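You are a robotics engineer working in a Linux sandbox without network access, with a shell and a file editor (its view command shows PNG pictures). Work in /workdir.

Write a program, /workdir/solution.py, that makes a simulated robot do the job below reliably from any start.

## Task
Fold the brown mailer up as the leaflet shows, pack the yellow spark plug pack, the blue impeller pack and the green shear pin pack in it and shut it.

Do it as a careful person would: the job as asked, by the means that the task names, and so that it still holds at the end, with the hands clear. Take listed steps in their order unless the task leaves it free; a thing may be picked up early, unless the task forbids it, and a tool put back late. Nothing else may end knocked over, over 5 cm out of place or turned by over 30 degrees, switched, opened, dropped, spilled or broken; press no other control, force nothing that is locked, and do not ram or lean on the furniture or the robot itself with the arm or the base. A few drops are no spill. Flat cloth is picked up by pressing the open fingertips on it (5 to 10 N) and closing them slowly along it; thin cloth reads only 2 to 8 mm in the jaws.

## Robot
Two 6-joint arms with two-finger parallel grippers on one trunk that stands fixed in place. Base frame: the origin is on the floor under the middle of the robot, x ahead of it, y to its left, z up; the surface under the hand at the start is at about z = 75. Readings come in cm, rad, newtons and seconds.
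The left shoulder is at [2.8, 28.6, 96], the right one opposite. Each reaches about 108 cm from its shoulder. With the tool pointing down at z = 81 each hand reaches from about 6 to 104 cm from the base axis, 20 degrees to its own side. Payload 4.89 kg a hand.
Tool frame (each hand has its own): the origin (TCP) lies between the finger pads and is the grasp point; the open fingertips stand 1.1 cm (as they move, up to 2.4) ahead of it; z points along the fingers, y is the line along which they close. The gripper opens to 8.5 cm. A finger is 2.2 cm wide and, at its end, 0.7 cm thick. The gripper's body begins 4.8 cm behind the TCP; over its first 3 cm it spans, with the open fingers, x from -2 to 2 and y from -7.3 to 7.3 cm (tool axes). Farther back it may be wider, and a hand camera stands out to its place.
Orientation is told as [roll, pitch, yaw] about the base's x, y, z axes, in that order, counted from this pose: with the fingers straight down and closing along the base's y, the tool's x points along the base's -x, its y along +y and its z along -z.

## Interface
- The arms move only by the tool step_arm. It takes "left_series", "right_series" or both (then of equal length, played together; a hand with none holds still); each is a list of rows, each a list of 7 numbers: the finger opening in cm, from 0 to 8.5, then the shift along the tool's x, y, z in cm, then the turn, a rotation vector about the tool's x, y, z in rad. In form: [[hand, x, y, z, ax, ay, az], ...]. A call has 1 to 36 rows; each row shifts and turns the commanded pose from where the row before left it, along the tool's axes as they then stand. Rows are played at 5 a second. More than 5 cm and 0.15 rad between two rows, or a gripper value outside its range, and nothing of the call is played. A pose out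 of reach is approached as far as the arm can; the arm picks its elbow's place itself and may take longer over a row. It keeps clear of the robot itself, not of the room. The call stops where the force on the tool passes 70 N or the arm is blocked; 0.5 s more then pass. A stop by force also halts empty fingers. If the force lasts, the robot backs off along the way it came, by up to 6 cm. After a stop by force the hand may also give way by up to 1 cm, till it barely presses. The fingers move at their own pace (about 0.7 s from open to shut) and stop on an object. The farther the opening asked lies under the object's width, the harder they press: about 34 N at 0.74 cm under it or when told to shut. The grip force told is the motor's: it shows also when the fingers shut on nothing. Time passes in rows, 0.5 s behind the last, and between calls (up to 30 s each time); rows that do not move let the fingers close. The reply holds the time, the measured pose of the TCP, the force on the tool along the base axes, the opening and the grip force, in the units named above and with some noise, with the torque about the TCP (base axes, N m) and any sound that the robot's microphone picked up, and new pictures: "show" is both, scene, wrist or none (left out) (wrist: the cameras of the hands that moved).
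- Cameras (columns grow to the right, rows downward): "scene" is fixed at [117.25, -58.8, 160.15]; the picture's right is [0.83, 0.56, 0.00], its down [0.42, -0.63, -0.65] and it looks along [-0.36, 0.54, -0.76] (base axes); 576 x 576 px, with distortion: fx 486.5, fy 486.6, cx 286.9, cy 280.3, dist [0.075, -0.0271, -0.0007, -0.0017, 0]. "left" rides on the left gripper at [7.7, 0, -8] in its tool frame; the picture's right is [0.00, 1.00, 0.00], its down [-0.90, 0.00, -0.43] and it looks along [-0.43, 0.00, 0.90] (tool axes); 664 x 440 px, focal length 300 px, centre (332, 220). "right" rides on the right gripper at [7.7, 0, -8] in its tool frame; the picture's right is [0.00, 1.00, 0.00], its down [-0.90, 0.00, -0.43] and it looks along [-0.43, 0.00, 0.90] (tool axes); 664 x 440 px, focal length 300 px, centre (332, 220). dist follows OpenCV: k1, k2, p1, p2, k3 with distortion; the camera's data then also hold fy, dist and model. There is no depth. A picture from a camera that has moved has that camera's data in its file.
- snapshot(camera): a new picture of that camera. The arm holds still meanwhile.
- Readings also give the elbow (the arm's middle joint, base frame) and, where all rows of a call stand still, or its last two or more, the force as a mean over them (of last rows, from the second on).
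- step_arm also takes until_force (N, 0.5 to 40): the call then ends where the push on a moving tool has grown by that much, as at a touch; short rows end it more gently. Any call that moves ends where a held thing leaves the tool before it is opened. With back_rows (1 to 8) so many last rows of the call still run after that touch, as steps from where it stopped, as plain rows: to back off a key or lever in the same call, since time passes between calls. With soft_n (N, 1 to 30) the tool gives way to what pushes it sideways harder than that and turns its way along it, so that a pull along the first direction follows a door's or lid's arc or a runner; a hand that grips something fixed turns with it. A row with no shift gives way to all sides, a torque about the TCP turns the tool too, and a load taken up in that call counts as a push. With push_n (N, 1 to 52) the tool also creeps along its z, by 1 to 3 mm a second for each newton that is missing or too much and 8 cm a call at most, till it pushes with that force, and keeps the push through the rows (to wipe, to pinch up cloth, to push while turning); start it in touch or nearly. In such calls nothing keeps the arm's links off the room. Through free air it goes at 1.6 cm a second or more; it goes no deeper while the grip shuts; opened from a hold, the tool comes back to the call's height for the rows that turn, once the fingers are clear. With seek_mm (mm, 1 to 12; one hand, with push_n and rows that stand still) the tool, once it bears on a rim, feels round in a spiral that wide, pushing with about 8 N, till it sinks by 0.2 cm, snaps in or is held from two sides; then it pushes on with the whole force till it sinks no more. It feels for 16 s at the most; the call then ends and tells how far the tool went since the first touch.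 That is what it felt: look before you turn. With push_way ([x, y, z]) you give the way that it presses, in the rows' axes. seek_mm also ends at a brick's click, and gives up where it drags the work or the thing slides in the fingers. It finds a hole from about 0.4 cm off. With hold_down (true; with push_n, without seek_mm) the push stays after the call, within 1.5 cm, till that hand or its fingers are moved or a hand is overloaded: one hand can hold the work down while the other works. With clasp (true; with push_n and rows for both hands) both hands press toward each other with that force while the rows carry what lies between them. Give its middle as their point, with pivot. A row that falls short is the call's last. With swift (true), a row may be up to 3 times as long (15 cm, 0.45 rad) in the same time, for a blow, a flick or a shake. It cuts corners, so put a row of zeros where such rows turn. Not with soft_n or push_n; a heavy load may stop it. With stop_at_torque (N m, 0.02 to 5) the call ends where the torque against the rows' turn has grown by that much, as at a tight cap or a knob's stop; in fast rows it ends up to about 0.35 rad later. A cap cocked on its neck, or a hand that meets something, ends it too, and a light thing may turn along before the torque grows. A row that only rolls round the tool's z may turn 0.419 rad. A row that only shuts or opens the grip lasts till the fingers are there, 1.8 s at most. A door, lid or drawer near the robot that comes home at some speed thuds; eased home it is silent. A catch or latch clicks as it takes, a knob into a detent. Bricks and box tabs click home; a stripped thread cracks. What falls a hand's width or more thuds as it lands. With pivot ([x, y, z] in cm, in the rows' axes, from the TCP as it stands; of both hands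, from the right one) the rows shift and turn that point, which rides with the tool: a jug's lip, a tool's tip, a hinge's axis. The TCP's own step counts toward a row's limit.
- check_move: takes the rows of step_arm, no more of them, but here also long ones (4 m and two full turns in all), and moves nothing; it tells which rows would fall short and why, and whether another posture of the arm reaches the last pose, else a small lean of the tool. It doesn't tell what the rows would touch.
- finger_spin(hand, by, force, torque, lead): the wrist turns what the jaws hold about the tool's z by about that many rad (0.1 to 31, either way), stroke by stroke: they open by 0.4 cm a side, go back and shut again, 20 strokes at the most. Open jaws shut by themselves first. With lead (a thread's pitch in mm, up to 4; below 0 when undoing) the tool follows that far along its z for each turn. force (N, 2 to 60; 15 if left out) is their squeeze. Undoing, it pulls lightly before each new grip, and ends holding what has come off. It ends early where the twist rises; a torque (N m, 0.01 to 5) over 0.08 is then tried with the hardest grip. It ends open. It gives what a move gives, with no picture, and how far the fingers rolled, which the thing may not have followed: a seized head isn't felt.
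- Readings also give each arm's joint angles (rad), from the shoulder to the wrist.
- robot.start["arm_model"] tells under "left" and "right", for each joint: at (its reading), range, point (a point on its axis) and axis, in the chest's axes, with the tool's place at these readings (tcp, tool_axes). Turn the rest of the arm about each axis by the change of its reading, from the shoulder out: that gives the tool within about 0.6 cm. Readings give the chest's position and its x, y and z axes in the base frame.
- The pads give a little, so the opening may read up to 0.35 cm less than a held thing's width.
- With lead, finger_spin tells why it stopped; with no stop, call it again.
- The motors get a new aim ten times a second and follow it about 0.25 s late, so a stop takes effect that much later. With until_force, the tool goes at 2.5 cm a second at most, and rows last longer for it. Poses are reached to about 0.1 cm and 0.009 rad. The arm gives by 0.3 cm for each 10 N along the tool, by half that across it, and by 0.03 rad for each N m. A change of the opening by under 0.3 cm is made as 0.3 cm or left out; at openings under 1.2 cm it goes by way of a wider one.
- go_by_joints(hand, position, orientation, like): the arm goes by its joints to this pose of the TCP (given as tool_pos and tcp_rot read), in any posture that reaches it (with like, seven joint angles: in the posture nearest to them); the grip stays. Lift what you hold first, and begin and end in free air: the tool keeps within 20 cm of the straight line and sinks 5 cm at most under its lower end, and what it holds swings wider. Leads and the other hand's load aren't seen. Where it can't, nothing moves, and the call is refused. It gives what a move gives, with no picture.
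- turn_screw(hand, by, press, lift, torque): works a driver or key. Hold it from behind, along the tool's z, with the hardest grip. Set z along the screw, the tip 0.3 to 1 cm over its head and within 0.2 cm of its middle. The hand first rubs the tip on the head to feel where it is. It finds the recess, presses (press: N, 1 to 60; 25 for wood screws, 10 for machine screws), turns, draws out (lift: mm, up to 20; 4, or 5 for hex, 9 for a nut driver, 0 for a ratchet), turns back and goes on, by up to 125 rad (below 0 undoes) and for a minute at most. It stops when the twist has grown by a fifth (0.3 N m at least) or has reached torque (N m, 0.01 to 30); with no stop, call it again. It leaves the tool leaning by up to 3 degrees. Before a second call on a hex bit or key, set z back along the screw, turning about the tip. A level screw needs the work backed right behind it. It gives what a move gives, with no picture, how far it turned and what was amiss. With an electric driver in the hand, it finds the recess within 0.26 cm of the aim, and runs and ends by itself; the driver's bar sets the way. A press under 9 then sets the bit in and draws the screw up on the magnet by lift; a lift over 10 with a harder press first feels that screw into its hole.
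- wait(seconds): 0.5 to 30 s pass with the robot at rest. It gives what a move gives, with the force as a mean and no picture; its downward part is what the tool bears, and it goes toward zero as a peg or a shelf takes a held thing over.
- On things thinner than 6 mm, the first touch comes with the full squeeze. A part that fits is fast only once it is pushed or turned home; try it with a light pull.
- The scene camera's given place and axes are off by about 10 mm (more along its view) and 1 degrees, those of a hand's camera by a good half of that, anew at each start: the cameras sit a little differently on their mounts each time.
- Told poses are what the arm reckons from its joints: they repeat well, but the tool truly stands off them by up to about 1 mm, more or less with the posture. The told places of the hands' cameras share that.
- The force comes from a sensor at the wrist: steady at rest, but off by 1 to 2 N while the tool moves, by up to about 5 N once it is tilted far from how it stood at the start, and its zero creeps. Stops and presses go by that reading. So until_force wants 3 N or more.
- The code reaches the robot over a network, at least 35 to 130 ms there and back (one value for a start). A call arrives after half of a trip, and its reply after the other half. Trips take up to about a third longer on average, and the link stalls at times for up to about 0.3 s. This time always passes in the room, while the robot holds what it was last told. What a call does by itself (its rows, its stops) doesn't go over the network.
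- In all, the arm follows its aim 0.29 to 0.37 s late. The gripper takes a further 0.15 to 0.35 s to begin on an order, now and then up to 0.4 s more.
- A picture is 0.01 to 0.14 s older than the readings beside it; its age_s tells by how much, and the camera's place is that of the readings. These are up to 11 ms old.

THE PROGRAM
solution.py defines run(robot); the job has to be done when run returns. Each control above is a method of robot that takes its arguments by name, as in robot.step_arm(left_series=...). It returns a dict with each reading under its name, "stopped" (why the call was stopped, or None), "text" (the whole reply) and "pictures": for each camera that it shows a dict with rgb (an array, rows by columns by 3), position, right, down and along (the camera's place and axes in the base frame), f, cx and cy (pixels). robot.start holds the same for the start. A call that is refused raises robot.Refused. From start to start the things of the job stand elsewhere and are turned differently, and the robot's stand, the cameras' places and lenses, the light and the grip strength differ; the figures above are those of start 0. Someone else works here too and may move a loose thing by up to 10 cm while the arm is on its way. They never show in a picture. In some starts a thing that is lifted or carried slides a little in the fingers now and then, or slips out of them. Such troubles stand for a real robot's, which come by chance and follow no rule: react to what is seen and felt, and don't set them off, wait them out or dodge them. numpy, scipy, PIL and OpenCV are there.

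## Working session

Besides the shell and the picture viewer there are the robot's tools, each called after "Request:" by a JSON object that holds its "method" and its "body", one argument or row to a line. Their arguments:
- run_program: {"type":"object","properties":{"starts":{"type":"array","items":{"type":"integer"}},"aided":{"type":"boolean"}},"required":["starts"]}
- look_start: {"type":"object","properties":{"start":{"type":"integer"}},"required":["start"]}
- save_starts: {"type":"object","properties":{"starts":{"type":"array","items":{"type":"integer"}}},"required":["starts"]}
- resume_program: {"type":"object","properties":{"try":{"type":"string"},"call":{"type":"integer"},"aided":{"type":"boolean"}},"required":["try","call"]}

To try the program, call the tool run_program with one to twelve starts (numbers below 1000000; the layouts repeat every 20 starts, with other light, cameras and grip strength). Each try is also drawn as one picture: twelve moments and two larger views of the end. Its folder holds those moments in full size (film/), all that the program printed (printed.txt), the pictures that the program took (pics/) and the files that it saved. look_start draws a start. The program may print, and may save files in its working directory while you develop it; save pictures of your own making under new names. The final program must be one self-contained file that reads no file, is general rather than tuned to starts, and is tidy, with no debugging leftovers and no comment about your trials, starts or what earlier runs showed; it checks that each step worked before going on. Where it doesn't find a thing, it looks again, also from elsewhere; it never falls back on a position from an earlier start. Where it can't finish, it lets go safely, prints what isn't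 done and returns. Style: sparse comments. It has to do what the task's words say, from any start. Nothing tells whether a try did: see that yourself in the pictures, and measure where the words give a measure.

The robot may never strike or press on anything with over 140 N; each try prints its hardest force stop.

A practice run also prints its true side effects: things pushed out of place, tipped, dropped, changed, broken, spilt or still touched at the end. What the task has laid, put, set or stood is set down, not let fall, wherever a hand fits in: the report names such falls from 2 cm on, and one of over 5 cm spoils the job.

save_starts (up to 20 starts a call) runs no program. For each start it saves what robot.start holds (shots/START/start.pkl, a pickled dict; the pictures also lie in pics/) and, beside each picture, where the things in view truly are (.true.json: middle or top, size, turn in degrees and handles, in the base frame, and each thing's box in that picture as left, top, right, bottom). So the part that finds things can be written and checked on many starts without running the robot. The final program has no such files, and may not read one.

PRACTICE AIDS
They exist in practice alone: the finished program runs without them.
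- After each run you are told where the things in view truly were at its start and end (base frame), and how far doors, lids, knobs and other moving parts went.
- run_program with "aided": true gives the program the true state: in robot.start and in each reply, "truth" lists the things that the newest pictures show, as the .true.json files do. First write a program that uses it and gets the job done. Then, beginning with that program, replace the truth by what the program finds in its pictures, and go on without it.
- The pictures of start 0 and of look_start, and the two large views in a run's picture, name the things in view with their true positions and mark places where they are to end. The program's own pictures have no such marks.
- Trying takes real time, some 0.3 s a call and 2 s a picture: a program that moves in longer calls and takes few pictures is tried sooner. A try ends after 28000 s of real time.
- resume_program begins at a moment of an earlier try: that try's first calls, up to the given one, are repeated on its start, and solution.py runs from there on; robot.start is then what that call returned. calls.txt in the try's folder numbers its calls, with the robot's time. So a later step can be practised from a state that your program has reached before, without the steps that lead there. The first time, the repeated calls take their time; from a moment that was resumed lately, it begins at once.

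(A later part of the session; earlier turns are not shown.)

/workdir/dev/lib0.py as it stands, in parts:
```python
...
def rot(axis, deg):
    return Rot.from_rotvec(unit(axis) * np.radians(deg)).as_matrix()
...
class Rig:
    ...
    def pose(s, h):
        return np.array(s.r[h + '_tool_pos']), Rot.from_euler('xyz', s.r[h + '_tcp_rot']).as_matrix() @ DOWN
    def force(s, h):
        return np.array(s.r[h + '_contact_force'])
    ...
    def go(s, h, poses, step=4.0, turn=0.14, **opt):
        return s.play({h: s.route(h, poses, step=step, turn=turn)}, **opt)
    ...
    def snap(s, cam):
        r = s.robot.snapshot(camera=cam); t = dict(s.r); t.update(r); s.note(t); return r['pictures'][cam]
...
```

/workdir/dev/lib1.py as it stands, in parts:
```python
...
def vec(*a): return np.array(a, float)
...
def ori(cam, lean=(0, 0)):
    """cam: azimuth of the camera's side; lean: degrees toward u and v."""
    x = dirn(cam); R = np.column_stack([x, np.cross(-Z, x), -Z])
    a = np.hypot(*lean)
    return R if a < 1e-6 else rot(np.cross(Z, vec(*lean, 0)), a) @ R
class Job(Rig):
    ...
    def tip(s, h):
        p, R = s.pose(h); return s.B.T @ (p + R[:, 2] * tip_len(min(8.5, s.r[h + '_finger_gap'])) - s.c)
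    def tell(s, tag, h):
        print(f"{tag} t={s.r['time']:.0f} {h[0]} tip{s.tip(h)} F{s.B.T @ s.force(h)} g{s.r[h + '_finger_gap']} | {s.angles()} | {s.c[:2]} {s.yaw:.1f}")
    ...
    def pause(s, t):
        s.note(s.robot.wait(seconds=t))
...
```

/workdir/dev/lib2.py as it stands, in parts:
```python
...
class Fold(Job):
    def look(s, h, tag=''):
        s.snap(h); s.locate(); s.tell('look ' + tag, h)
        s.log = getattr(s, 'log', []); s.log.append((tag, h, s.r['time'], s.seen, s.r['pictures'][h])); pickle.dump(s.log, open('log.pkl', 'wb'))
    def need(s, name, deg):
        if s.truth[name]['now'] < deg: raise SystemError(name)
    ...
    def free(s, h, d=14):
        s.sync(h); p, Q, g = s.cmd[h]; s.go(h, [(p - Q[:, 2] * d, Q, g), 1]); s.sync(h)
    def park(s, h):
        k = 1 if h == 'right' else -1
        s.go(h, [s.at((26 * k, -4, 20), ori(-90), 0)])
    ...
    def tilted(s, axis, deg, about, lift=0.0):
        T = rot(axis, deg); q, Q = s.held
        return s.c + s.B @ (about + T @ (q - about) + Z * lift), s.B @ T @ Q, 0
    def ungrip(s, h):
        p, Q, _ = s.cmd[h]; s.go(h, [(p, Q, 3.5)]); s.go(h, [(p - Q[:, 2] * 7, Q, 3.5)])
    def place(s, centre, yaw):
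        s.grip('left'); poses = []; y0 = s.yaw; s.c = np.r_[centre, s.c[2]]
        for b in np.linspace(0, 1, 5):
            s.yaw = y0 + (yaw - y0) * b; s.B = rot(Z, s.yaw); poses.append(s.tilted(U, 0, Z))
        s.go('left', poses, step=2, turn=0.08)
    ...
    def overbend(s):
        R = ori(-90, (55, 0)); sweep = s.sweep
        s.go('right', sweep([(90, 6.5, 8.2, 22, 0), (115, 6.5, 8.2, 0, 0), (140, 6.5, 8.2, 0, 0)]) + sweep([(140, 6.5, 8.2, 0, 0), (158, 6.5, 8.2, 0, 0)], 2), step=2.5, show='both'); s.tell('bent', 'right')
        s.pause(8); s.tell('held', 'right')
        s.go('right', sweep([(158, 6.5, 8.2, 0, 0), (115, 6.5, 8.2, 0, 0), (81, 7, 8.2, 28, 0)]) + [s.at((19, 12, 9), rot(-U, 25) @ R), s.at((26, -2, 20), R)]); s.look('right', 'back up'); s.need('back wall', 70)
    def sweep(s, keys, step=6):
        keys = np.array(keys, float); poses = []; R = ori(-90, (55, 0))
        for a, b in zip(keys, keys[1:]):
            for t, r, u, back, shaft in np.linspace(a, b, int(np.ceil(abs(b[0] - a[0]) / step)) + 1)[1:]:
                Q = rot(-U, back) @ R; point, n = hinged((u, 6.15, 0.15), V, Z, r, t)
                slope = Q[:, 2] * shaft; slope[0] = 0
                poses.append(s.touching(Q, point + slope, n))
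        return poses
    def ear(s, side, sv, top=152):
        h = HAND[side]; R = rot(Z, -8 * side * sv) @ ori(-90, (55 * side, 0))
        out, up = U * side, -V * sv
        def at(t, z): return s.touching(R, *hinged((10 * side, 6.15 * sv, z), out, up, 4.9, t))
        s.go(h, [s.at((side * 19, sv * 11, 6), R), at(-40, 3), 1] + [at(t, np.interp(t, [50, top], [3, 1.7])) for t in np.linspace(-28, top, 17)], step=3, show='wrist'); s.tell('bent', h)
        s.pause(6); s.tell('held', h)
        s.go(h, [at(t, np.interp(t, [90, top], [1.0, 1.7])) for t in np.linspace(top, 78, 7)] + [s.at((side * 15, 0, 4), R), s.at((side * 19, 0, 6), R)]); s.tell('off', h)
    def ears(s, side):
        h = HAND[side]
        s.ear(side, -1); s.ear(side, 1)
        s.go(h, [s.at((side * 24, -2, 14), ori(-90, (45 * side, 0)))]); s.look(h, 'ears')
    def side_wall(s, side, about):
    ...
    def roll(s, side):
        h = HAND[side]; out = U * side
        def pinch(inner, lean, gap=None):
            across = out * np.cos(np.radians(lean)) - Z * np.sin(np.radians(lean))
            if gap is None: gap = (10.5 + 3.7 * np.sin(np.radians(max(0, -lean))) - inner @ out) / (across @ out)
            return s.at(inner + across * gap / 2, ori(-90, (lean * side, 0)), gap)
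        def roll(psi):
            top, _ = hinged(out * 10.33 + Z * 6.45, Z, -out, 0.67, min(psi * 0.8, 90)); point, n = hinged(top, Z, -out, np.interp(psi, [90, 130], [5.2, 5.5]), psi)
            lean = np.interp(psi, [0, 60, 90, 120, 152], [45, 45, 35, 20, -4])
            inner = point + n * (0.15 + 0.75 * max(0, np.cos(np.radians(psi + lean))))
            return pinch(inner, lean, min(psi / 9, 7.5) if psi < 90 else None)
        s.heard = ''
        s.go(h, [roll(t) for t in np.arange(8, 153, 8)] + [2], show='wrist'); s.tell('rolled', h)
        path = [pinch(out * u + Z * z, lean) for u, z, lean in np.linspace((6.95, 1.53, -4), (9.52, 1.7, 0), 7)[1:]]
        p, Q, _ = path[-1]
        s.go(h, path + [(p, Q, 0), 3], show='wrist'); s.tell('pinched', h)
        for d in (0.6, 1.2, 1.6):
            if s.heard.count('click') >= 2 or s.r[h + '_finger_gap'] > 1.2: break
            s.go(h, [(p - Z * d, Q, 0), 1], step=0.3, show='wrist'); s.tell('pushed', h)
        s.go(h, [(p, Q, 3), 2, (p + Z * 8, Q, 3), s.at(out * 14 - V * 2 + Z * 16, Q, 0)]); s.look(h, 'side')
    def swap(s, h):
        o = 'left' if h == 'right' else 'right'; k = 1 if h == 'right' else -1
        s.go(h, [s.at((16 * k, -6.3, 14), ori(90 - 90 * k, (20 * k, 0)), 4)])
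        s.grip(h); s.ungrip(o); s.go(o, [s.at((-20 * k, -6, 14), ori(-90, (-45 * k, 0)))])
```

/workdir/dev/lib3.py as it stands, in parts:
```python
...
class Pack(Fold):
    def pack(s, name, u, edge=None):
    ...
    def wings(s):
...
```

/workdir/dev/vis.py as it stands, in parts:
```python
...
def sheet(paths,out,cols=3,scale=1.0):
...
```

View /workdir/start0/pics/000_scene.png

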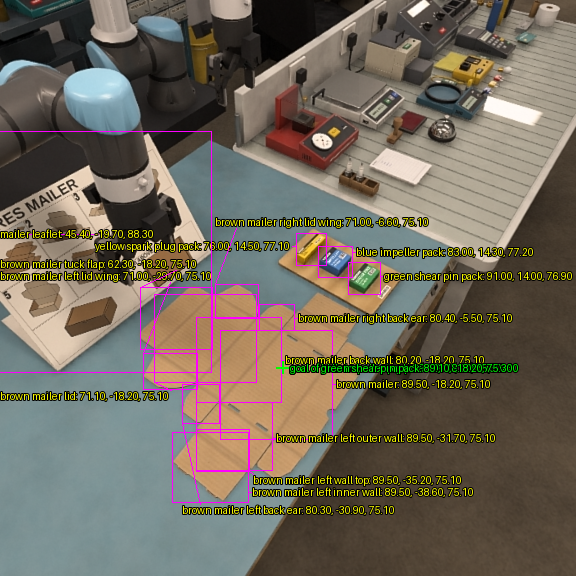

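```bash
cd /workdir; for r in 029 032 033 034; do echo == $r; grep -v "^  text" runs/${r}_start2/printed.txt | grep -E "backwall" | sed -E 's/ (L|R)(innerwall|walltop|outerwall|lidwing)=-?[01] / /g; s/ (L|R)(innerwall|walltop|outerwall|lidwing)=-?[01] / /g' | cut -c1-200 | tail -n +3 | head -28; done
```

```text
== 029
raised t=69 r tip[ 6.68 12.03 17.1 ] F[2.63 0.8  1.1 ] g0.0 | backwall=70 frontwall=85 Lfrontear=-8 lid=10 | [46.68 19.62] -87.7
eased t=72 r tip[ 6.21 24.57  5.42] F[ 2.18 -0.49  1.6 ] g0.0 | backwall=29 frontwall=85 Lfrontear=-8 lid=1 | [46.68 19.62] -87.7
look held t=81 l tip[-19.22   0.37   0.66] F[ 6.71 -2.98 25.5 ] g8.56 | backwall=29 Lfrontear=-8 lid=0 | [46.9  19.89] -86.0
upright t=85 r tip[8.32 7.37 6.79] F[3.39 2.57 3.4 ] g0.0 | backwall=89 Lfrontear=-8 lid=2 | [46.9  19.89] -86.0
bent t=88 r tip[8.26 1.14 4.97] F[ 0.77  8.07 15.6 ] g0.0 | backwall=141 Lbackear=-7 Lfrontear=-8 Rbackear=-7 Rfrontear=-8 Rlidwing=2 | [46.9  19.89] -86.0
held t=97 r tip[8.25 0.83 4.55] F[1.52 1.7  7.3 ] g0.0 | backwall=146 Lbackear=-23 Lfrontear=-8 Rbackear=-23 Rfrontear=-8 Rlidwing=2 | [46.9  19.89] -86.0
look back up t=102 r tip[26.14 -1.38 20.01] F[ 2.08 -0.4   1.3 ] g0.0 | backwall=85 frontwall=85 Lbackear=-9 Lfrontear=-8 Rlidwing=2 | [46.63 19.9 ] -87.1
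gripped t=108 l tip[-4.42 -6.28  3.33] F[ 0.59 -0.23 -1.1 ] g0.28 | backwall=83 frontwall=90 Lbackear=-9 Lfrontear=-8 lid=1 Rfrontear=-8 | [46.63 19.9 ] -87.1
bent t=116 r tip[6.29 2.58 1.44] F[ 2.2 -1.3  1.2] g0.0 | backwall=80 frontwall=90 Lfrontear=-8 lid=1 Rbackear=144 Rfrontear=-8 | [46.63 19.9 ] -90.0
held t=122 r tip[6.29 2.59 1.46] F[ 2.  -1.4  1.4] g0.0 | backwall=78 frontwall=90 Lfrontear=-8 lid=1 Rbackear=144 Rfrontear=-8 | [46.63 19.9 ] -90.0
bent t=130 r tip[ 6.39 -2.83  1.44] F[3.9 0.1 1.9] g0.0 | backwall=78 frontwall=90 Lbackear=-9 Lfrontear=-8 Rbackear=85 Rfrontear=150 | [46.63 19.9 ] -90.0
held t=137 r tip[ 6.39 -2.81  1.44] F[ 3.5 -0.   1.8] g0.0 | backwall=78 frontwall=90 Lbackear=-9 Lfrontear=-8 Rbackear=85 Rfrontear=150 | [46.63 19.9 ] -90.0
look ears t=140 r tip[24.15 -2.04 13.99] F[ 1.2 -0.7  1.1] g0.0 | backwall=78 frontwall=90 Lbackear=-9 Lfrontear=-8 lid=1 Rfrontear=88 | [46.57 19.99] -90.0
under t=144 r tip[21.45 -0.02  2.01] F[19.7 -2.  52.3] g0.0 | backwall=77 frontwall=86 Lbackear=-9 Lfrontear=-8 Louterwall=3 Rbackear=85 Rfrontear=88 Routerwall=3 Rwalltop=2 | [46.57 19.99] -90.0
up t=148 r tip[11.41 -0.11 10.55] F[ 2.2 -0.4  0.6] g0.0 | backwall=77 frontwall=90 Lbackear=-8 Lfrontear=-8 Rbackear=87 Rfrontear=89 Rinnerwall=5 Routerwall=82 Rwalltop=6 | [46.57 19.99] -90.0
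roll 90 t=151 r tip[ 8.26 -0.11  4.89] F[2.  0.5 4.3] g6.63 | backwall=78 frontwall=90 Lfrontear=-8 lid=1 Rbackear=96 Rfrontear=90 Rinnerwall=17 Routerwall=89 Rwalltop=66 | [46.57 19.99] -90.0
roll 135 t=154 r tip[ 8.72 -0.09  3.35] F[ 0.4 -0.3  4.2] g4.12 | backwall=79 frontwall=90 Lfrontear=-8 lid=1 Rbackear=93 Rfrontear=90 Rinnerwall=78 Routerwall=90 Rwalltop=55 | [46.57 19.99] -90.0
roll 180 t=156 r tip[ 9.88 -0.14  2.85] F[-6.4  1.1  6.7] g1.55 | backwall=80 frontwall=90 Lbackear=-8 Lfrontear=-8 lid=1 Rbackear=90 Rfrontear=90 Rinnerwall=116 Routerwall=90 Rwalltop=54 | [46.57 19.
pinched t=157 r tip[ 9.96 -0.12  2.78] F[-4.1 -1.5  7.1] g1.33 | backwall=81 frontwall=90 Lbackear=-8 Lfrontear=-8 lid=1 Rbackear=90 Rfrontear=90 Rinnerwall=117 Routerwall=90 Rwalltop=57 | [46.57 19.9
look side t=162 r tip[18.15 -2.07 19.96] F[-0.1  0.1 -0.1] g0.0 | backwall=81 frontwall=90 Lbackear=-8 Lfrontear=-8 Lwalltop=1 Rinnerwall=65 | [46.53 20.07] -90.0
== 032
roll 90 t=162 r tip[ 8.07 -0.    4.85] F[ 3.3 -1.8  4.1] g6.67 | backwall=77 frontwall=90 Lfrontear=-8 Rbackear=99 Rfrontear=90 Rinnerwall=17 Routerwall=90 Rwalltop=66 | [46.57 19.99] -90.0
roll 135 t=164 r tip[ 8.29 -0.05  3.2 ] F[ 2.8 -0.1  0.9] g4.65 | backwall=77 frontwall=90 Lfrontear=-8 Rbackear=89 Rfrontear=89 Rinnerwall=80 Routerwall=88 Rwalltop=49 | [46.57 19.99] -90.0
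roll 165 t=166 r tip[9.04 0.15 2.54] F[-3.3 -2.6 16.1] g2.85 | backwall=78 frontwall=90 Lfrontear=-8 Rbackear=89 Rfrontear=90 Rinnerwall=110 Routerwall=89 Rwalltop=44 | [46.57 19.99] -90.0
roll 180 t=168 r tip[9.59 0.16 2.27] F[-7.7 -0.7 14.8] g1.92 | backwall=79 frontwall=90 Lfrontear=-8 Rbackear=90 Rfrontear=90 Rinnerwall=116 Routerwall=90 Rwalltop=50 | [46.57 19.99] -90.0
pinched t=170 r tip[9.84 0.14 2.07] F[-0.6 -2.2 13.7] g1.4 | backwall=80 frontwall=90 Lfrontear=-8 Rbackear=90 Rfrontear=90 Rinnerwall=117 Routerwall=90 Rwalltop=56 | [46.57 19.99] -90.0
pushed t=172 r tip[10.03  0.14  1.9 ] F[ 2.7 -1.3 16.8] g0.93 | backwall=82 frontwall=90 Lfrontear=-8 Rbackear=90 Rfrontear=90 Rinnerwall=120 Routerwall=90 Rwalltop=59 | [46.57 19.99] -90.0
look side t=176 r tip[12.03 -1.83 15.95] F[ 0.4  0.2 -0.3] g0.0 | backwall=81 frontwall=89 Lbackear=-8 Lfrontear=-8 Rfrontear=88 Rinnerwall=69 Routerwall=51 Rwalltop=32 | [46.52 20.02] -90.0
== 033
look back up t=104 r tip[26.2  -1.25 20.09] F[ 2.17 -0.61  1.  ] g0.0 | backwall=92 frontwall=83 Lbackear=-26 Lfrontear=-8 lid=1 | [46.55 19.9 ] -87.1
gripped t=110 l tip[-4.47 -6.32  3.33] F[ 0.22  0.49 -0.9 ] g0.28 | backwall=90 frontwall=90 Lbackear=-26 Lfrontear=-8 lid=1 Rfrontear=-8 | [46.55 19.9 ] -87.1
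bent t=118 r tip[6.29 2.53 1.81] F[ 1.6 -0.4  1.7] g0.0 | backwall=88 frontwall=90 Lbackear=-26 Lfrontear=-8 lid=1 Rbackear=-27 Rfrontear=-8 | [46.55 19.9 ] -90.0
held t=124 r tip[6.3  2.55 1.81] F[ 1.7 -0.8  1.2] g0.0 | backwall=87 frontwall=90 Lbackear=-26 Lfrontear=-8 lid=1 Rbackear=-27 Rfrontear=-8 | [46.55 19.9 ] -90.0
off t=127 r tip[19.04 -0.15  6.06] F[ 1.7 -0.4  1.1] g0.0 | backwall=87 frontwall=90 Lbackear=-26 Lfrontear=-8 lid=1 Rbackear=-27 Rfrontear=-8 | [46.55 19.9 ] -90.0
bent t=133 r tip[ 6.42 -2.93  1.82] F[3.4 0.1 2.2] g0.0 | backwall=86 frontwall=90 Lbackear=-26 Lfrontear=-8 lid=1 Rbackear=-27 Rfrontear=150 | [46.55 19.9 ] -90.0
held t=139 r tip[ 6.43 -2.92  1.81] F[ 3.3 -0.   1.9] g0.0 | backwall=86 frontwall=90 Lbackear=-26 Lfrontear=-8 lid=1 Rbackear=-27 Rfrontear=150 | [46.55 19.9 ] -90.0
off t=142 r tip[19.11 -0.17  6.1 ] F[ 2.9 -0.4  1.6] g0.0 | backwall=86 frontwall=90 Lbackear=-26 Lfrontear=-8 lid=1 Rbackear=-27 Rfrontear=88 | [46.55 19.9 ] -90.0
look ears t=144 r tip[24.18 -2.   14.1 ] F[ 1.4 -0.5  1. ] g0.0 | backwall=85 frontwall=90 Lbackear=-26 Lfrontear=-8 lid=1 Rfrontear=88 | [46.48 19.97] -90.0
up t=152 r tip[11.47 -0.18 10.38] F[ 3.5 -0.1  0.7] g0.0 | backwall=84 frontwall=90 Lfrontear=-8 lid=1 Rbackear=-39 Rfrontear=89 Rinnerwall=8 Routerwall=80 Rwalltop=9 | [46.48 19.97] -90.0
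roll 90 t=155 r tip[ 8.23 -0.16  4.87] F[ 2.6 -0.2  3.2] g6.63 | backwall=79 frontwall=91 Lfrontear=-8 lid=1 Rbackear=-40 Rfrontear=89 Rinnerwall=12 Routerwall=86 Rwalltop=76 | [46.48 19.97] -90.0
roll 135 t=159 r tip[ 8.45 -0.    2.86] F[-0.8 -1.7  2.1] g4.59 | backwall=78 frontwall=91 Lfrontear=-8 lid=1 Rbackear=-40 Rfrontear=89 Rinnerwall=46 Routerwall=87 Rwalltop=87 | [46.48 19.97] -90.0
roll 165 t=163 r tip[ 9.31 -0.05  1.74] F[-2.7 -0.2  1.4] g2.48 | backwall=76 frontwall=91 Lbackear=-24 Lfrontear=-8 Rbackear=-40 Rfrontear=90 Rinnerwall=66 Routerwall=89 Rwalltop=96 | [46.48 19.97] -
roll 180 t=165 r tip[9.68 0.02 1.89] F[-5.9 -1.7  7.8] g2.11 | backwall=76 frontwall=91 Lbackear=-24 Lfrontear=-8 Rbackear=-40 Rfrontear=90 Rinnerwall=80 Routerwall=89 Rwalltop=86 | [46.48 19.97] -90.
pinched t=167 r tip[9.75 0.02 1.9 ] F[-4.8 -1.5  8. ] g1.89 | backwall=76 frontwall=91 Lbackear=-24 Lfrontear=-8 Rbackear=-40 Rfrontear=90 Rinnerwall=89 Routerwall=89 Rwalltop=80 | [46.48 19.97] -90.0
pushed t=168 r tip[9.75 0.05 1.89] F[-3.2 -1.2 13.6] g1.83 | backwall=76 frontwall=91 Lbackear=-24 Lfrontear=-8 Rbackear=-39 Rfrontear=90 Rinnerwall=91 Routerwall=89 Rwalltop=78 | [46.48 19.97] -90.0
look side t=172 r tip[12.06 -1.88 15.95] F[ 0.2  0.4 -0.4] g0.0 | backwall=78 frontwall=90 Lbackear=-24 Lfrontear=-8 Rfrontear=88 Rinnerwall=49 Routerwall=51 | [46.38 20.02] -90.0
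== 034
look back up t=104 r tip[26.18 -1.27 20.06] F[ 2.38 -0.52  1.  ] g0.0 | backwall=90 frontwall=84 Lbackear=-20 Lfrontear=-8 lid=1 Rlidwing=2 | [46.55 19.9 ] -87.1
gripped t=109 l tip[-4.48 -6.31  3.39] F[ 0.87 -0.64 -0.5 ] g0.28 | backwall=88 frontwall=90 Lbackear=-20 Lfrontear=-8 lid=1 Rfrontear=-8 Rlidwing=2 | [46.55 19.9 ] -87.1
bent t=117 r tip[ 6.36 -2.84  1.7 ] F[3.4 0.1 1.5] g0.0 | backwall=85 frontwall=90 Lbackear=-20 Lfrontear=-8 Rbackear=-20 Rfrontear=150 | [46.55 19.9 ] -90.0
held t=124 r tip[ 6.37 -2.83  1.7 ] F[3.  0.1 2.1] g0.0 | backwall=85 frontwall=90 Lbackear=-20 Lfrontear=-8 Rbackear=-20 Rfrontear=150 | [46.55 19.9 ] -90.0
off t=127 r tip[19.09 -0.16  6.03] F[ 2.  -0.   1.7] g0.0 | backwall=85 frontwall=90 Lbackear=-20 Lfrontear=-8 Rbackear=-20 Rfrontear=88 | [46.55 19.9 ] -90.0
bent t=132 r tip[6.3  2.57 1.8 ] F[ 1.5 -2.1  2. ] g0.0 | backwall=88 frontwall=90 Lfrontear=-8 lid=1 Rbackear=148 Rfrontear=88 | [46.55 19.9 ] -90.0
held t=139 r tip[6.32 2.58 1.79] F[ 1.6 -1.4  1.2] g0.0 | backwall=85 frontwall=90 Lfrontear=-8 lid=1 Rbackear=147 Rfrontear=88 | [46.55 19.9 ] -90.0
off t=142 r tip[19.02 -0.12  6.02] F[ 1.4 -0.8  1. ] g0.0 | backwall=85 frontwall=90 Lbackear=-20 Lfrontear=-8 Rbackear=86 Rfrontear=88 | [46.55 19.9 ] -90.0
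look ears t=143 r tip[24.13 -1.98 14.01] F[1.4 0.1 0.9] g0.0 | backwall=85 frontwall=90 Lbackear=-20 Lfrontear=-8 lid=1 Rfrontear=88 | [46.42 19.89] -90.0
up t=152 r tip[11.37 -0.12 10.34] F[ 2.8 -0.4  0.6] g0.0 | backwall=84 frontwall=90 Lfrontear=-8 lid=1 Rbackear=88 Rfrontear=89 Rinnerwall=5 Routerwall=83 Rwalltop=6 | [46.42 19.89] -90.0
roll 90 t=156 r tip[ 8.07 -0.17  4.63] F[ 1.7 -0.5  3.8] g7.19 | backwall=84 frontwall=90 Lfrontear=-8 lid=1 Rbackear=90 Rfrontear=90 Rinnerwall=12 Routerwall=90 Rwalltop=72 | [46.42 19.89] -90.0
roll 150 t=159 r tip[ 8.95 -0.08  2.75] F[ 0.2 -1.   2.4] g3.16 | backwall=85 frontwall=90 Lfrontear=-8 lid=1 Rbackear=90 Rfrontear=90 Rinnerwall=54 Routerwall=90 Rwalltop=93 | [46.42 19.89] -90.0
roll 180 t=160 r tip[ 9.69 -0.03  2.73] F[-6.1 -1.9  4.8] g2.08 | backwall=85 frontwall=90 Lfrontear=-8 lid=1 Rbackear=89 Rfrontear=90 Rinnerwall=68 Routerwall=89 Rwalltop=94 | [46.42 19.89] -90.0
pinched t=162 r tip[ 9.71 -0.03  2.74] F[-6.1 -1.1  4.9] g2.08 | backwall=85 frontwall=90 Lfrontear=-8 lid=1 Rbackear=89 Rfrontear=90 Rinnerwall=69 Routerwall=89 Rwalltop=94 | [46.42 19.89] -90.0
pushed t=163 r tip[ 9.72 -0.03  2.72] F[-4.8 -4.7 15. ] g2.05 | backwall=85 frontwall=90 Lfrontear=-8 lid=1 Rbackear=89 Rfrontear=90 Rinnerwall=70 Routerwall=89 Rwalltop=93 | [46.42 19.89] -90.0
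pushed t=165 r tip[ 9.72 -0.02  2.72] F[-1.7 -6.9 26.4] g2.05 | backwall=85 frontwall=89 Lfrontear=-8 lid=1 Rbackear=89 Rfrontear=90 Rinnerwall=70 Routerwall=89 Rwalltop=93 | [46.42 19.89] -90.0
pushed t=166 r tip[ 9.71 -0.01  2.71] F[ 3.  -8.9 36.1] g2.05 | backwall=85 frontwall=89 Lfrontear=-8 lid=1 Rbackear=89 Rfrontear=90 Rinnerwall=71 Routerwall=89 Rwalltop=92 | [46.42 19.89] -90.0
look side t=171 r tip[12.04 -1.88 15.98] F[-0.   0.2  0.1] g0.0 | backwall=84 frontwall=89 Lbackear=-18 Lfrontear=-8 Rfrontear=88 Rinnerwall=40 Routerwall=50 Rwalltop=54 | [46.28 19.9 ] -90.0
```

```bash
cd /workdir; for r in 033 034; do grep -v "^  text" runs/${r}_start2/printed.txt | head -4 | cut -c1-220; grep -n -A4 "def overbend" runs/${r}_start2/solution.py | cut -c1-260; done; cat dev/e18.py dev/e23.py; grep -v "^  text" runs/037_start2/printed.txt | cut -c1-220 | head -30
```

```text
bent t=90 r tip[8.27 0.61 4.35] F[-0.54 12.37 23.2 ] g0.0 | backwall=147 Lbackear=-21 Lfrontear=-8 Linnerwall=1 Llidwing=1 Rbackear=-21 Rfrontear=-8 Rlidwing=5 | [46.9  19.89] -86.0
held t=99 r tip[8.24 0.26 3.74] F[ 0.88  3.95 10.6 ] g0.0 | backwall=154 Lbackear=-52 Lfrontear=-8 Linnerwall=1 Llidwing=1 Rbackear=-52 Rfrontear=-8 Rlidwing=1 | [46.9  19.89] -86.0
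look back up t=104 r tip[26.2  -1.25 20.09] F[ 2.17 -0.61  1.  ] g0.0 | backwall=92 frontwall=83 Lbackear=-26 Lfrontear=-8 Linnerwall=1 Llidwing=1 Lwalltop=-1 lid=1 Rlidwing=1 | [46.55 19.9 ] -87.1
gripped t=110 l tip[-4.47 -6.32  3.33] F[ 0.22  0.49 -0.9 ] g0.28 | backwall=90 frontwall=90 Lbackear=-26 Lfrontear=-8 Linnerwall=0 Llidwing=1 Lwalltop=-0 lid=1 Rfrontear=-8 Rlidwing=1 | [46.55 19.9 ] -87.1
216:    def overbend(s):
217-        R = ori(-90, (55, 0)); sweep = s.sweep
218-        s.go('right', sweep([(90, 6.5, 8.2, 22, 0), (115, 6.5, 8.2, 0, 0), (140, 6.5, 8.2, 0, 0)]) + sweep([(140, 6.5, 8.2, 0, 0), (161, 6.5, 8.2, 0, 0)], 2), step=2.5, show='both'); s.tell('bent', 'right')
219-        s.pause(8); s.tell('held', 'right')
220-        s.go('right', sweep([(161, 6.5, 8.2, 0, 0), (115, 6.5, 8.2, 0, 0), (81, 7, 8.2, 28, 0)]) + [s.at((19, 12, 9), rot(-U, 25) @ R), s.at((26, -2, 20), R)]); s.look('right', 'back up'); s.need('back wall', 70)
bent t=90 r tip[8.27 0.74 4.52] F[ 0.15 10.72 20.8 ] g0.0 | backwall=146 Lbackear=-17 Lfrontear=-8 Linnerwall=1 Llidwing=1 Lwalltop=-1 Rbackear=-17 Rfrontear=-8 Rlidwing=4 | [46.9  19.89] -86.0
held t=98 r tip[8.25 0.4  4.  ] F[1.13 3.23 8.9 ] g0.0 | backwall=151 Lbackear=-41 Lfrontear=-8 Linnerwall=1 Llidwing=1 Lwalltop=-1 Rbackear=-41 Rfrontear=-8 Rlidwing=2 | [46.9  19.89] -86.0
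look back up t=104 r tip[26.18 -1.27 20.06] F[ 2.38 -0.52  1.  ] g0.0 | backwall=90 frontwall=84 Lbackear=-20 Lfrontear=-8 Linnerwall=1 Llidwing=1 Lwalltop=-1 lid=1 Rlidwing=2 | [46.55 19.9 ] -87.1
gripped t=109 l tip[-4.48 -6.31  3.39] F[ 0.87 -0.64 -0.5 ] g0.28 | backwall=88 frontwall=90 Lbackear=-20 Lfrontear=-8 Linnerwall=0 Llidwing=1 Lwalltop=-0 lid=1 Rfrontear=-8 Rlidwing=2 | [46.55 19.9 ] -87.1
216:    def overbend(s):
217-        R = ori(-90, (55, 0)); sweep = s.sweep
218-        s.go('right', sweep([(90, 6.5, 8.2, 22, 0), (115, 6.5, 8.2, 0, 0), (140, 6.5, 8.2, 0, 0)]) + sweep([(140, 6.5, 8.2, 0, 0), (158, 6.5, 8.2, 0, 0)], 2), step=2.5, show='both'); s.tell('bent', 'right')
219-        s.pause(8); s.tell('held', 'right')
220-        s.go('right', sweep([(158, 6.5, 8.2, 0, 0), (115, 6.5, 8.2, 0, 0), (81, 7, 8.2, 28, 0)]) + [s.at((19, 12, 9), rot(-U, 25) @ R), s.at((26, -2, 20), R)]); s.look('right', 'back up'); s.need('back wall', 70)
def run(robot):
    g = Fold(robot); g.c = vec(46.42, 19.89, 75); g.yaw = -90; g.B = rot(Z, -90)
    p, Q = g.pose('left'); g.held = g.B.T @ (p - g.c), g.B.T @ Q; g.cmd['left'] = (p, Q, 0); g.cmd['right'] = (*g.pose('right'), 0)
    try:
        g.swap('right'); g.ears(-1); g.side_wall(-1, 20); g.swap('left'); g.side_wall(1, 10.5)
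        g.ungrip('left'); g.go('left', [g.at((-16, -8, 18), ori(-90), 8.5)]); g.look('left', 'done')
    except SystemError as e: print('failed', e)
def run(robot):
    s = Pack(robot); s.c = vec(52.92, 18.66, 75); s.yaw = -89.9; s.B = rot(Z, s.yaw)
    for i, (e, f) in enumerate(((0, 11), (0.3, 11), (-0.3, 8), (0.1, 8), (0, 11))):
        s.c = s.c + s.B @ V * e
        s.press('left', 2, 2, ori(-90, (-30, 0)), force=(0, 5, 30), over=5)
        s.prise('right', (3, -12.42, 0), -V, vec(0, -6.15, 0), -U, 9 if i < 4 else 45, f, -90, over=5); s.tell('   ', 'left')
        s.go('right', [s.at((3, -15, 5.5), ori(-90))]); s.free('left', 4); s.look('right')
rolled t=201 l tip[-8.78 -0.    1.85] F[-0.6  1.1  2.6] g3.72 | backwall=86 frontwall=90 Lbackear=90 Lfrontear=90 Linnerwall=53 Llidwing=1 Louterwall=90 Lwalltop=98 Rbackear=86 Rfrontear=88 Routerwall=1 | [46.28 19.91] -
pinched t=204 l tip[-10.     0.03   1.89] F[-1.  -1.2  6. ] g0.93 | backwall=86 frontwall=90 Lbackear=90 Lfrontear=90 Linnerwall=109 Llidwing=1 Louterwall=90 Lwalltop=71 Rbackear=86 Rfrontear=88 Routerwall=1 | [46.28 19.
pushed t=205 l tip[-10.     0.03   1.88] F[-0.1 -4.8 22.5] g0.93 | backwall=86 frontwall=90 Lbackear=90 Lfrontear=90 Linnerwall=108 Llidwing=1 Louterwall=90 Lwalltop=72 Rbackear=86 Rfrontear=88 Routerwall=1 | [46.28 19.9
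pushed t=207 l tip[-9.99  0.04  1.65] F[ 0.2 -6.7 33.5] g0.96 | backwall=87 frontwall=90 Lbackear=90 Lfrontear=90 Linnerwall=99 Llidwing=1 Louterwall=90 Lwalltop=82 Rbackear=86 Rfrontear=88 Routerwall=1 | [46.28 19.91] -
look side t=211 l tip[-13.97  -1.85  15.94] F[ 0.4  0.6 -0.1] g0.0 | backwall=88 frontwall=90 Lfrontear=90 Llidwing=1 Louterwall=90 Lwalltop=82 lid=1 Rbackear=86 Rfrontear=88 Routerwall=1 Rwalltop=1 | [46.18 19.88] -90.0
gripped t=216 l tip[-4.34 -6.25  3.32] F[-0.3  2.  -0.8] g0.28 | backwall=88 frontwall=90 Lbackear=90 Lfrontear=90 Linnerwall=97 Louterwall=90 Lwalltop=82 Rbackear=86 Rfrontear=88 Routerwall=1 Rwalltop=1 | [46.18 19.88] 
flap 6.5
up t=230 r tip[11.26  0.03 10.29] F[ 2.7 -0.6  1.3] g0.0 | frontwall=90 Lbackear=90 Lfrontear=90 Linnerwall=97 Louterwall=90 Lwalltop=82 Rbackear=89 Rfrontear=89 Rinnerwall=5 Rlidwing=1 Routerwall=83 Rwalltop=6 | [46.18 
rolled t=235 r tip[ 8.84 -0.    1.83] F[-1.6  0.6  1.1] g3.97 | backwall=88 frontwall=90 Lfrontear=90 Linnerwall=97 Louterwall=90 Lwalltop=82 Rbackear=90 Rfrontear=90 Rinnerwall=51 Rlidwing=1 Routerwall=90 Rwalltop=99 | 
pinched t=239 r tip[10.02  0.01  1.81] F[-0.3 -0.4  4.3] g0.93 | frontwall=90 Lbackear=90 Lfrontear=90 Linnerwall=97 Louterwall=90 Lwalltop=82 Rbackear=90 Rfrontear=90 Rinnerwall=110 Rlidwing=1 Routerwall=90 Rwalltop=70 
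pushed t=240 r tip[10.01  0.02  1.81] F[ 2.7 -2.8 15.6] g0.93 | frontwall=90 Lbackear=90 Lfrontear=90 Linnerwall=97 Louterwall=90 Lwalltop=82 Rbackear=90 Rfrontear=90 Rinnerwall=110 Rlidwing=1 Routerwall=90 Rwalltop=70 |
pushed t=242 r tip[10.01  0.02  1.8 ] F[ 3.  -6.5 29.1] g0.93 | frontwall=90 Lbackear=90 Lfrontear=90 Linnerwall=97 Louterwall=90 Lwalltop=82 Rbackear=90 Rfrontear=90 Rinnerwall=109 Rlidwing=1 Routerwall=90 Rwalltop=71 |
pushed t=243 r tip[10.    0.05  1.7 ] F[ 4.7 -8.3 36.1] g0.93 | frontwall=90 Lbackear=90 Lfrontear=90 Linnerwall=97 Louterwall=90 Lwalltop=82 Rbackear=90 Rfrontear=90 Rinnerwall=100 Rlidwing=1 Routerwall=90 Rwalltop=80 |
look side t=247 r tip[13.82 -2.01 16.  ] F[ 0.4  0.2 -0.5] g0.0 | backwall=89 frontwall=90 Lbackear=90 Lfrontear=90 Linnerwall=97 Llidwing=1 Louterwall=90 Lwalltop=82 lid=1 Rlidwing=1 Rwalltop=80 | [46.15 19.97] -89.4
look done t=253 l tip[-15.89  -7.96  17.93] F[ 0.   0.1 -0.3] g8.53 | Lfrontear=90 Llidwing=1 Louterwall=90 Lwalltop=82 lid=1 Rbackear=90 Rinnerwall=99 Rlidwing=1 Routerwall=90 Rwalltop=80 | [46.13 19.97] -89.4
```

```bash
cd /workdir; python -c "
import sys; sys.path.insert(0,'dev')
from vis import *
sheet(['runs/043_start3/pics/047_scene.png','runs/043_start3/pics/047_right.png','runs/043_start3/pics/052_right.png','runs/043_start3/pics/094_left.png'],'v/a.png',cols=2)"
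```

```text
(no output)
```

View /workdir/v/a.png

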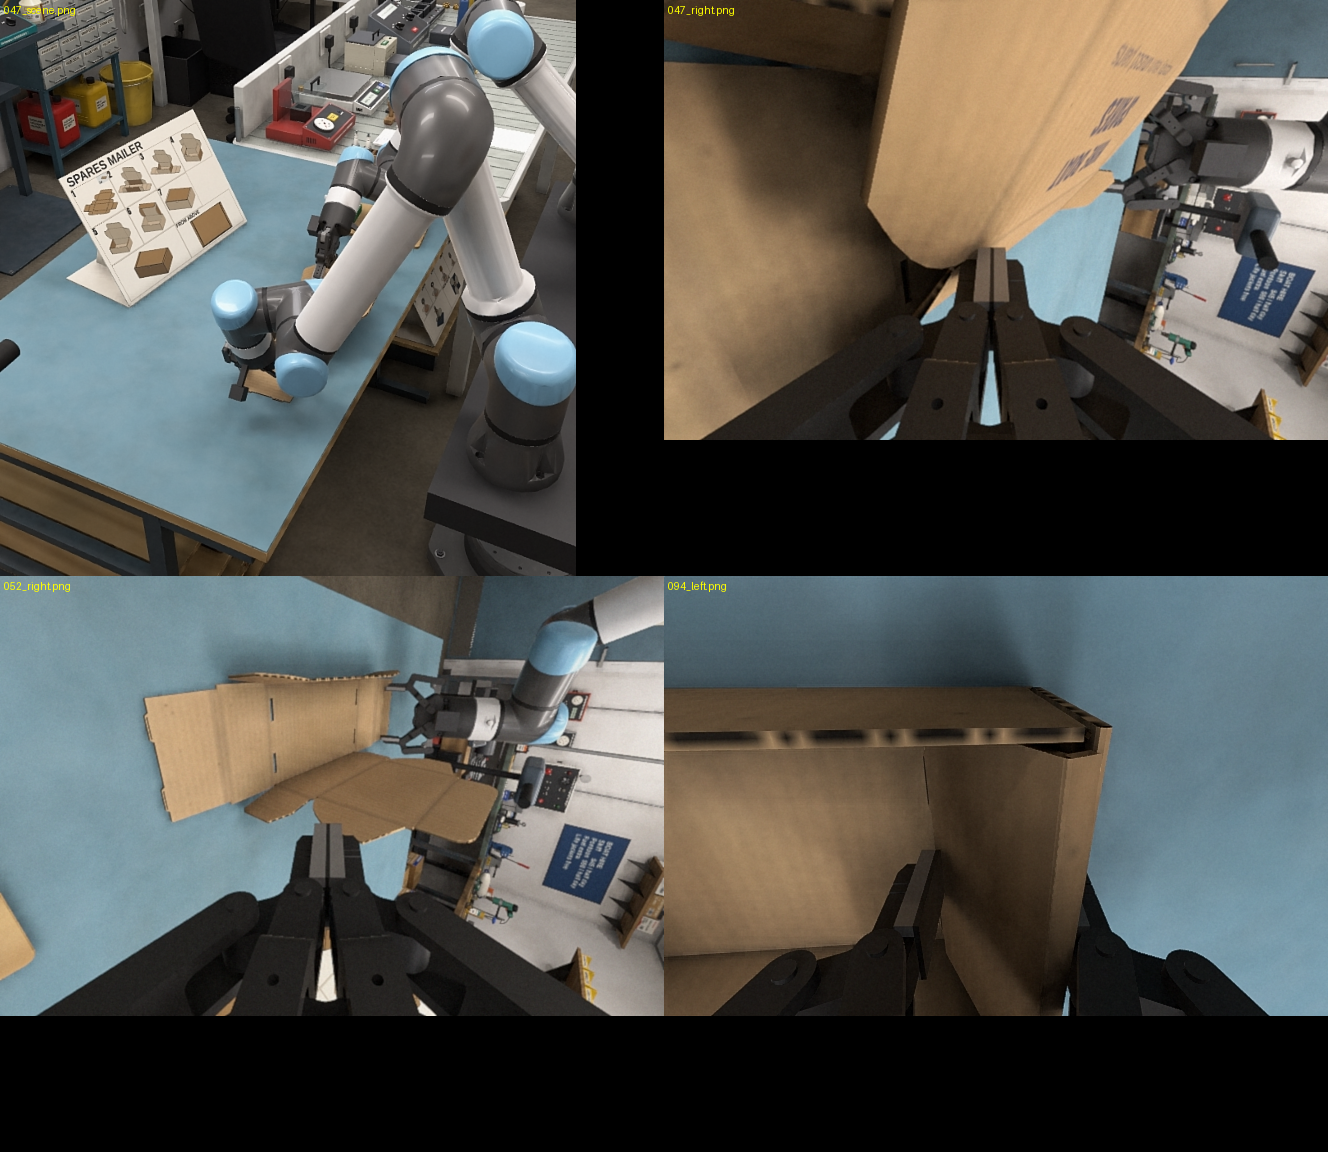

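```bash
cd /workdir
python - <<'E'
import re
s=open('dev/lib2.py').read()
a=s.index("    def overbend(s):"); b=s.index("    def sweep(s")
s=s[:a]+'''    def overbend(s):
        R = ori(-90, (55, 0)); sweep = s.sweep; t = 161
        s.go('right', sweep([(90, 6.5, 8.2, 22, 0), (115, 6.5, 8.2, 0, 0), (140, 6.5, 8.2, 0, 0)]) + sweep([(140, 6.5, 8.2, 0, 0), (t, 6.5, 8.2, 0, 0)], 2), step=2.5); s.tell('bent', 'right')
        for i in range(6):
            s.pause(4); s.tell('held', 'right')
            if s.tip('right')[2] < 3.62: break
            if np.linalg.norm(s.force('right')) < 19 and t < 168:
                s.go('right', sweep([(t, 6.5, 8.2, 0, 0), (t + 2, 6.5, 8.2, 0, 0)], 1)); t += 2
        s.pause(5); s.snap('right'); s.tell('held', 'right')
        s.go('right', sweep([(t, 6.5, 8.2, 0, 0), (115, 6.5, 8.2, 0, 0), (81, 7, 8.2, 28, 0)]) + [s.at((19, 12, 9), rot(-U, 25) @ R), s.at((26, -2, 20), R)]); s.look('right', 'back up'); s.need('back wall', 70)
'''+s[b:]
s=s.replace("""s.go(h, [s.at((side * 19, sv * 11, 6), R), at(-40, 3), 1] + [at(t, np.interp(t, [50, top], [3, 1.7])) for t in np.linspace(-28, top, 17)], step=3, show='wrist')""","""first = -52 if sv > 0 else -40
        s.go(h, [s.at((side * 19, sv * 12, 6), R), at(first, 3), 1] + [at(t, np.interp(t, [50, top], [3, 1.7])) for t in np.linspace(first + 12, top, 17)], step=3)""")
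s=s.replace("s.look(h, 'side')","s.look(h, 'side'); print(s.heard); s.need(h + ' outer wall', 85); s.need(h + ' wall top', 78)")
open('dev/lib2.py','w').write(s)
E
cat > dev/e24.py <<'E'
def run(robot):
    g = Pack(robot); g.c = vec(52.9, 19.59, 75); g.yaw = -86; g.B = rot(Z, g.yaw); left = -10
    g.cmd['right'] = (*g.pose('right'), 0)
    try:
        g.overbend()
        g.free('left', 10); g.place(g.c[:2], -90); g.ears(1); g.swap('right'); g.ears(-1); g.side_wall(-1, 20); g.swap('left'); g.side_wall(1, 10.5)
        g.park('right'); g.c = vec(60, 4, 75); g.go('left', [g.tilted(U, 0, Z)], step=2)
        g.ungrip('left'); g.go('left', [g.at((-12, -6, 20), ori(-90), 8.5)]); g.look('left', 'done'); g.park('left'); g.snap('right')
        g.pack('green shear pin pack', -3.0, -7.8); g.pack('yellow spark plug pack', 3.8, 7.8); g.pack('blue impeller pack', 0.8)
        g.wings()
    except SystemError as e: print('failed', e)
E
cat dev/lib0.py dev/lib1.py dev/lib2.py dev/lib3.py dev/e24.py > solution.py; python -c "import solution"
```

```text
(no output)
```

Request:
{"method": "resume_program", "body": {
  "try": "runs/043_start3",
  "call": 36,
  "aided": true
}}

```text
start 3: the program ran to its end; ended at 236 s after 50 calls; force stops 0; side effects: spares front is still touched; picture: runs/044_start3/film.png
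truly, at the start (base frame, cm): brown mailer middle [52.9, 18.7, 75.1], turned -90.0 degrees; yellow spark plug pack middle [45.0, -23.7, 77.1], turned 94.0 degrees; brown mailer inside top [53.3, 18.7, 75.3], turned -90.0 degrees; blue impeller pack middle [51.9, -23.2, 77.2], turned 94.0 degrees; green shear pin pack middle [59.9, -22.6, 76.9], turned 94.0 degrees; brown mailer back wall middle [62.2, 18.7, 75.1], turned to -0.0 degrees (shut 90.0, open 0.0); brown mailer right outer wall middle [53.0, 5.2, 75.1], turned to 0.0 degrees (shut 90.0, open 0.0); brown mailer front wall middle [43.6, 18.6, 75.1], turned to 0.0 degrees (shut 90.0, open 0.0); brown mailer right back ear middle [62.2, 6.0, 75.1], turned to 0.0 degrees (shut 90.0, open 0.0); brown mailer right wall top middle [53.0, 1.7, 75.1], turned to 0.0 degrees (shut 90.0, open 0.0); brown mailer right front ear middle [43.8, 5.9, 75.1], turned to -0.0 degrees (shut 90.0, open 0.0); brown mailer left outer wall middle [52.8, 32.2, 75.1], turned to 0.0 degrees (shut 90.0, open 0.0); brown mailer right inner wall middle [53.1, -1.7, 75.1], turned to 0.0 degrees (shut 90.0, open 0.0); brown mailer lid middle [71.4, 18.8, 75.1], turned to 0.0 degrees (shut 90.0, open 0.0); brown mailer left back ear middle [62.0, 31.5, 75.1], turned to 0.0 degrees (shut 90.0, open 0.0); spares board middle [53.4, -23.1, 75.4], turned 94.0 degrees
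truly, at the end (base frame, cm): brown mailer middle [51.9, 19.7, 75.2], turned -90.0 degrees; yellow spark plug pack middle [45.0, -23.7, 77.1], turned 94.0 degrees; brown mailer inside top [52.3, 19.7, 75.4], turned -90.0 degrees; blue impeller pack middle [51.9, -23.2, 77.2], turned 94.0 degrees; brown mailer front wall middle [45.7, 19.7, 78.3], turned to 90.0 degrees (shut 90.0, open 0.0); brown mailer right front ear middle [48.5, 9.6, 78.3], turned to 88.1 degrees (shut 90.0, open 0.0); brown mailer left lid wing middle [59.3, 31.3, 87.5], turned to 1.0 degrees (shut 90.0, open 0.0); brown mailer right back ear middle [55.7, 9.5, 78.6], turned to 85.8 degrees (shut 90.0, open 0.0); brown mailer right outer wall middle [51.9, 6.2, 75.3], turned to 0.6 degrees (shut 90.0, open 0.0); brown mailer left wall top middle [51.9, 29.7, 81.5], turned to 75.3 degrees (shut 90.0, open 0.0); brown mailer back wall middle [58.4, 19.7, 78.4], turned to 83.6 degrees (shut 90.0, open 0.0); brown mailer left inner wall middle [51.9, 29.4, 78.5], turned to 103.8 degrees (shut 90.0, open 0.0); brown mailer left outer wall middle [51.9, 30.1, 78.3], turned to 89.7 degrees (shut 90.0, open 0.0); brown mailer left front ear middle [48.5, 29.7, 78.2], turned to 89.6 degrees (shut 90.0, open 0.0); brown mailer lid middle [59.3, 19.8, 87.4], turned to 0.6 degrees (shut 90.0, open 0.0); brown mailer left back ear middle [55.6, 29.7, 78.5], turned to 89.5 degrees (shut 90.0, open 0.0)
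truly, parts that move: brown mailer back wall turns from 90 (shut) to 0 (open) degrees: -0 at the start, -0 to 146.9 on the way, 83.6 at the end; brown mailer right outer wall turns from 90 (shut) to 0 (open) degrees: 0 at the start, 0 to 5.2 on the way, 0.6 at the end; brown mailer front wall turns from 90 (shut) to 0 (open) degrees: 0 at the start, 0 to 143.5 on the way, 90 at the end; brown mailer right back ear turns from 90 (shut) to 0 (open) degrees: 0 at the start, -21.7 to 148.4 on the way, 85.8 at the end; brown mailer right wall top turns from 90 (shut) to 0 (open) degrees: 0 at the start, -0.1 to 1.7 on the way, 1.2 at the end; brown mailer right front ear turns from 90 (shut) to 0 (open) degrees: -0 at the start, -19.8 to 149.9 on the way, 88.1 at the end; brown mailer left outer wall turns from 90 (shut) to 0 (open) degrees: 0 at the start, -1.6 to 90.3 on the way, 89.7 at the end; brown mailer right inner wall turns from 90 (shut) to 0 (open) degrees: 0 at the start, 0 to 0 on the way, 0 at the end
all=0 Llidwing=1 Lwalltop=-0 lid=1 Rbackear=86 Rfrontear=88 | [52.28 19.62] -90.0
held t=208 l tip[-6.27  2.68  1.76] F[-0.8 -0.8  0.9] g0.0 | backwall=82 frontwall=90 Lbackear=148 Lfrontear=87 Linnerwall=0 Llidwing=1 Lwalltop=-0 lid=1 Rbackear=86 Rfrontear=88 | [52.28 19.62] -90.0
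off t=211 l tip[-19.08  -0.02   6.01] F[-0.2 -0.5  0.5] g0.0 | backwall=82 frontwall=90 Lbackear=87 Lfrontear=87 Linnerwall=0 Llidwing=1 Lwalltop=-0 lid=1 Rbackear=86 Rfrontear=88 | [52.28 19.62] -90.0
look ears t=212 l tip[-23.95  -1.82  14.05] F[ 0.7 -1.   0.5] g0.0 | backwall=81 frontwall=90 Lfrontear=87 Linnerwall=0 lid=1 Rbackear=86 Rfrontear=88 | [52.07 19.68] -90.0
flap 5.799999999999997
up t=220 l tip[-11.39  -0.01  10.37] F[-1.5 -1.  -0.2] g0.0 | backwall=81 frontwall=90 Lbackear=88 Lfrontear=89 Linnerwall=5 Llidwing=1 Louterwall=83 Lwalltop=6 Rbackear=86 Rfrontear=88 Routerwall=1 Rwalltop=1 | [52.07 19.68] -90.0
  stopped: stopped in row 21 (left hand): the held thing left the tool; the commanded pose is now the measured one
rolled t=225 l tip[-8.8  -0.01  1.92] F[ 0.2 -1.   1.4] g3.92 | backwall=83 frontwall=90 Lbackear=91 Lfrontear=90 Linnerwall=74 Llidwing=1 Louterwall=89 Lwalltop=77 lid=1 Rbackear=86 Rfrontear=88 Routerwall=1 Rwalltop=1 | [52.07 19.68] -90.0
pinched t=228 l tip[-9.97  0.01  1.73] F[-1.2 -0.8  0.6] g0.91 | backwall=83 frontwall=90 Lbackear=90 Lfrontear=90 Linnerwall=111 Llidwing=1 Louterwall=90 Lwalltop=69 lid=1 Rbackear=86 Rfrontear=88 Routerwall=1 Rwalltop=1 | [52.07 19.68] -90.0
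pushed t=229 l tip[-9.98  0.02  1.73] F[-0.8 -4.9 16.1] g0.91 | backwall=83 frontwall=90 Lbackear=90 Lfrontear=90 Linnerwall=111 Llidwing=1 Louterwall=90 Lwalltop=69 lid=1 Rbackear=86 Rfrontear=88 Routerwall=1 Rwalltop=1 | [52.07 19.68] -90.0
pushed t=231 l tip[-9.97  0.05  1.64] F[-1.4 -8.3 29.6] g0.91 | backwall=83 frontwall=90 Lbackear=90 Lfrontear=90 Linnerwall=108 Llidwing=1 Louterwall=90 Lwalltop=72 lid=1 Rbackear=86 Rfrontear=88 Routerwall=1 Rwalltop=1 | [52.07 19.68] -90.0
pushed t=232 l tip[-9.96  0.12  1.28] F[ 1.7 -5.6 30.1] g0.91 | backwall=84 frontwall=90 Lbackear=90 Lfrontear=90 Linnerwall=104 Llidwing=1 Louterwall=90 Lwalltop=76 lid=1 Rbackear=86 Rfrontear=88 Routerwall=1 Rwalltop=1 | [52.07 19.68] -90.0
look side t=236 l tip[-13.97  -1.78  15.99] F[-0.4 -0.4 -0.6] g0.0 | backwall=84 frontwall=90 Lbackear=90 Linnerwall=104 Llidwing=1 Louterwall=90 Lwalltop=75 lid=1 Rbackear=86 Rfrontear=88 Routerwall=1 Rwalltop=1 | [51.88 19.7 ] -90.0

failed left wall top
```

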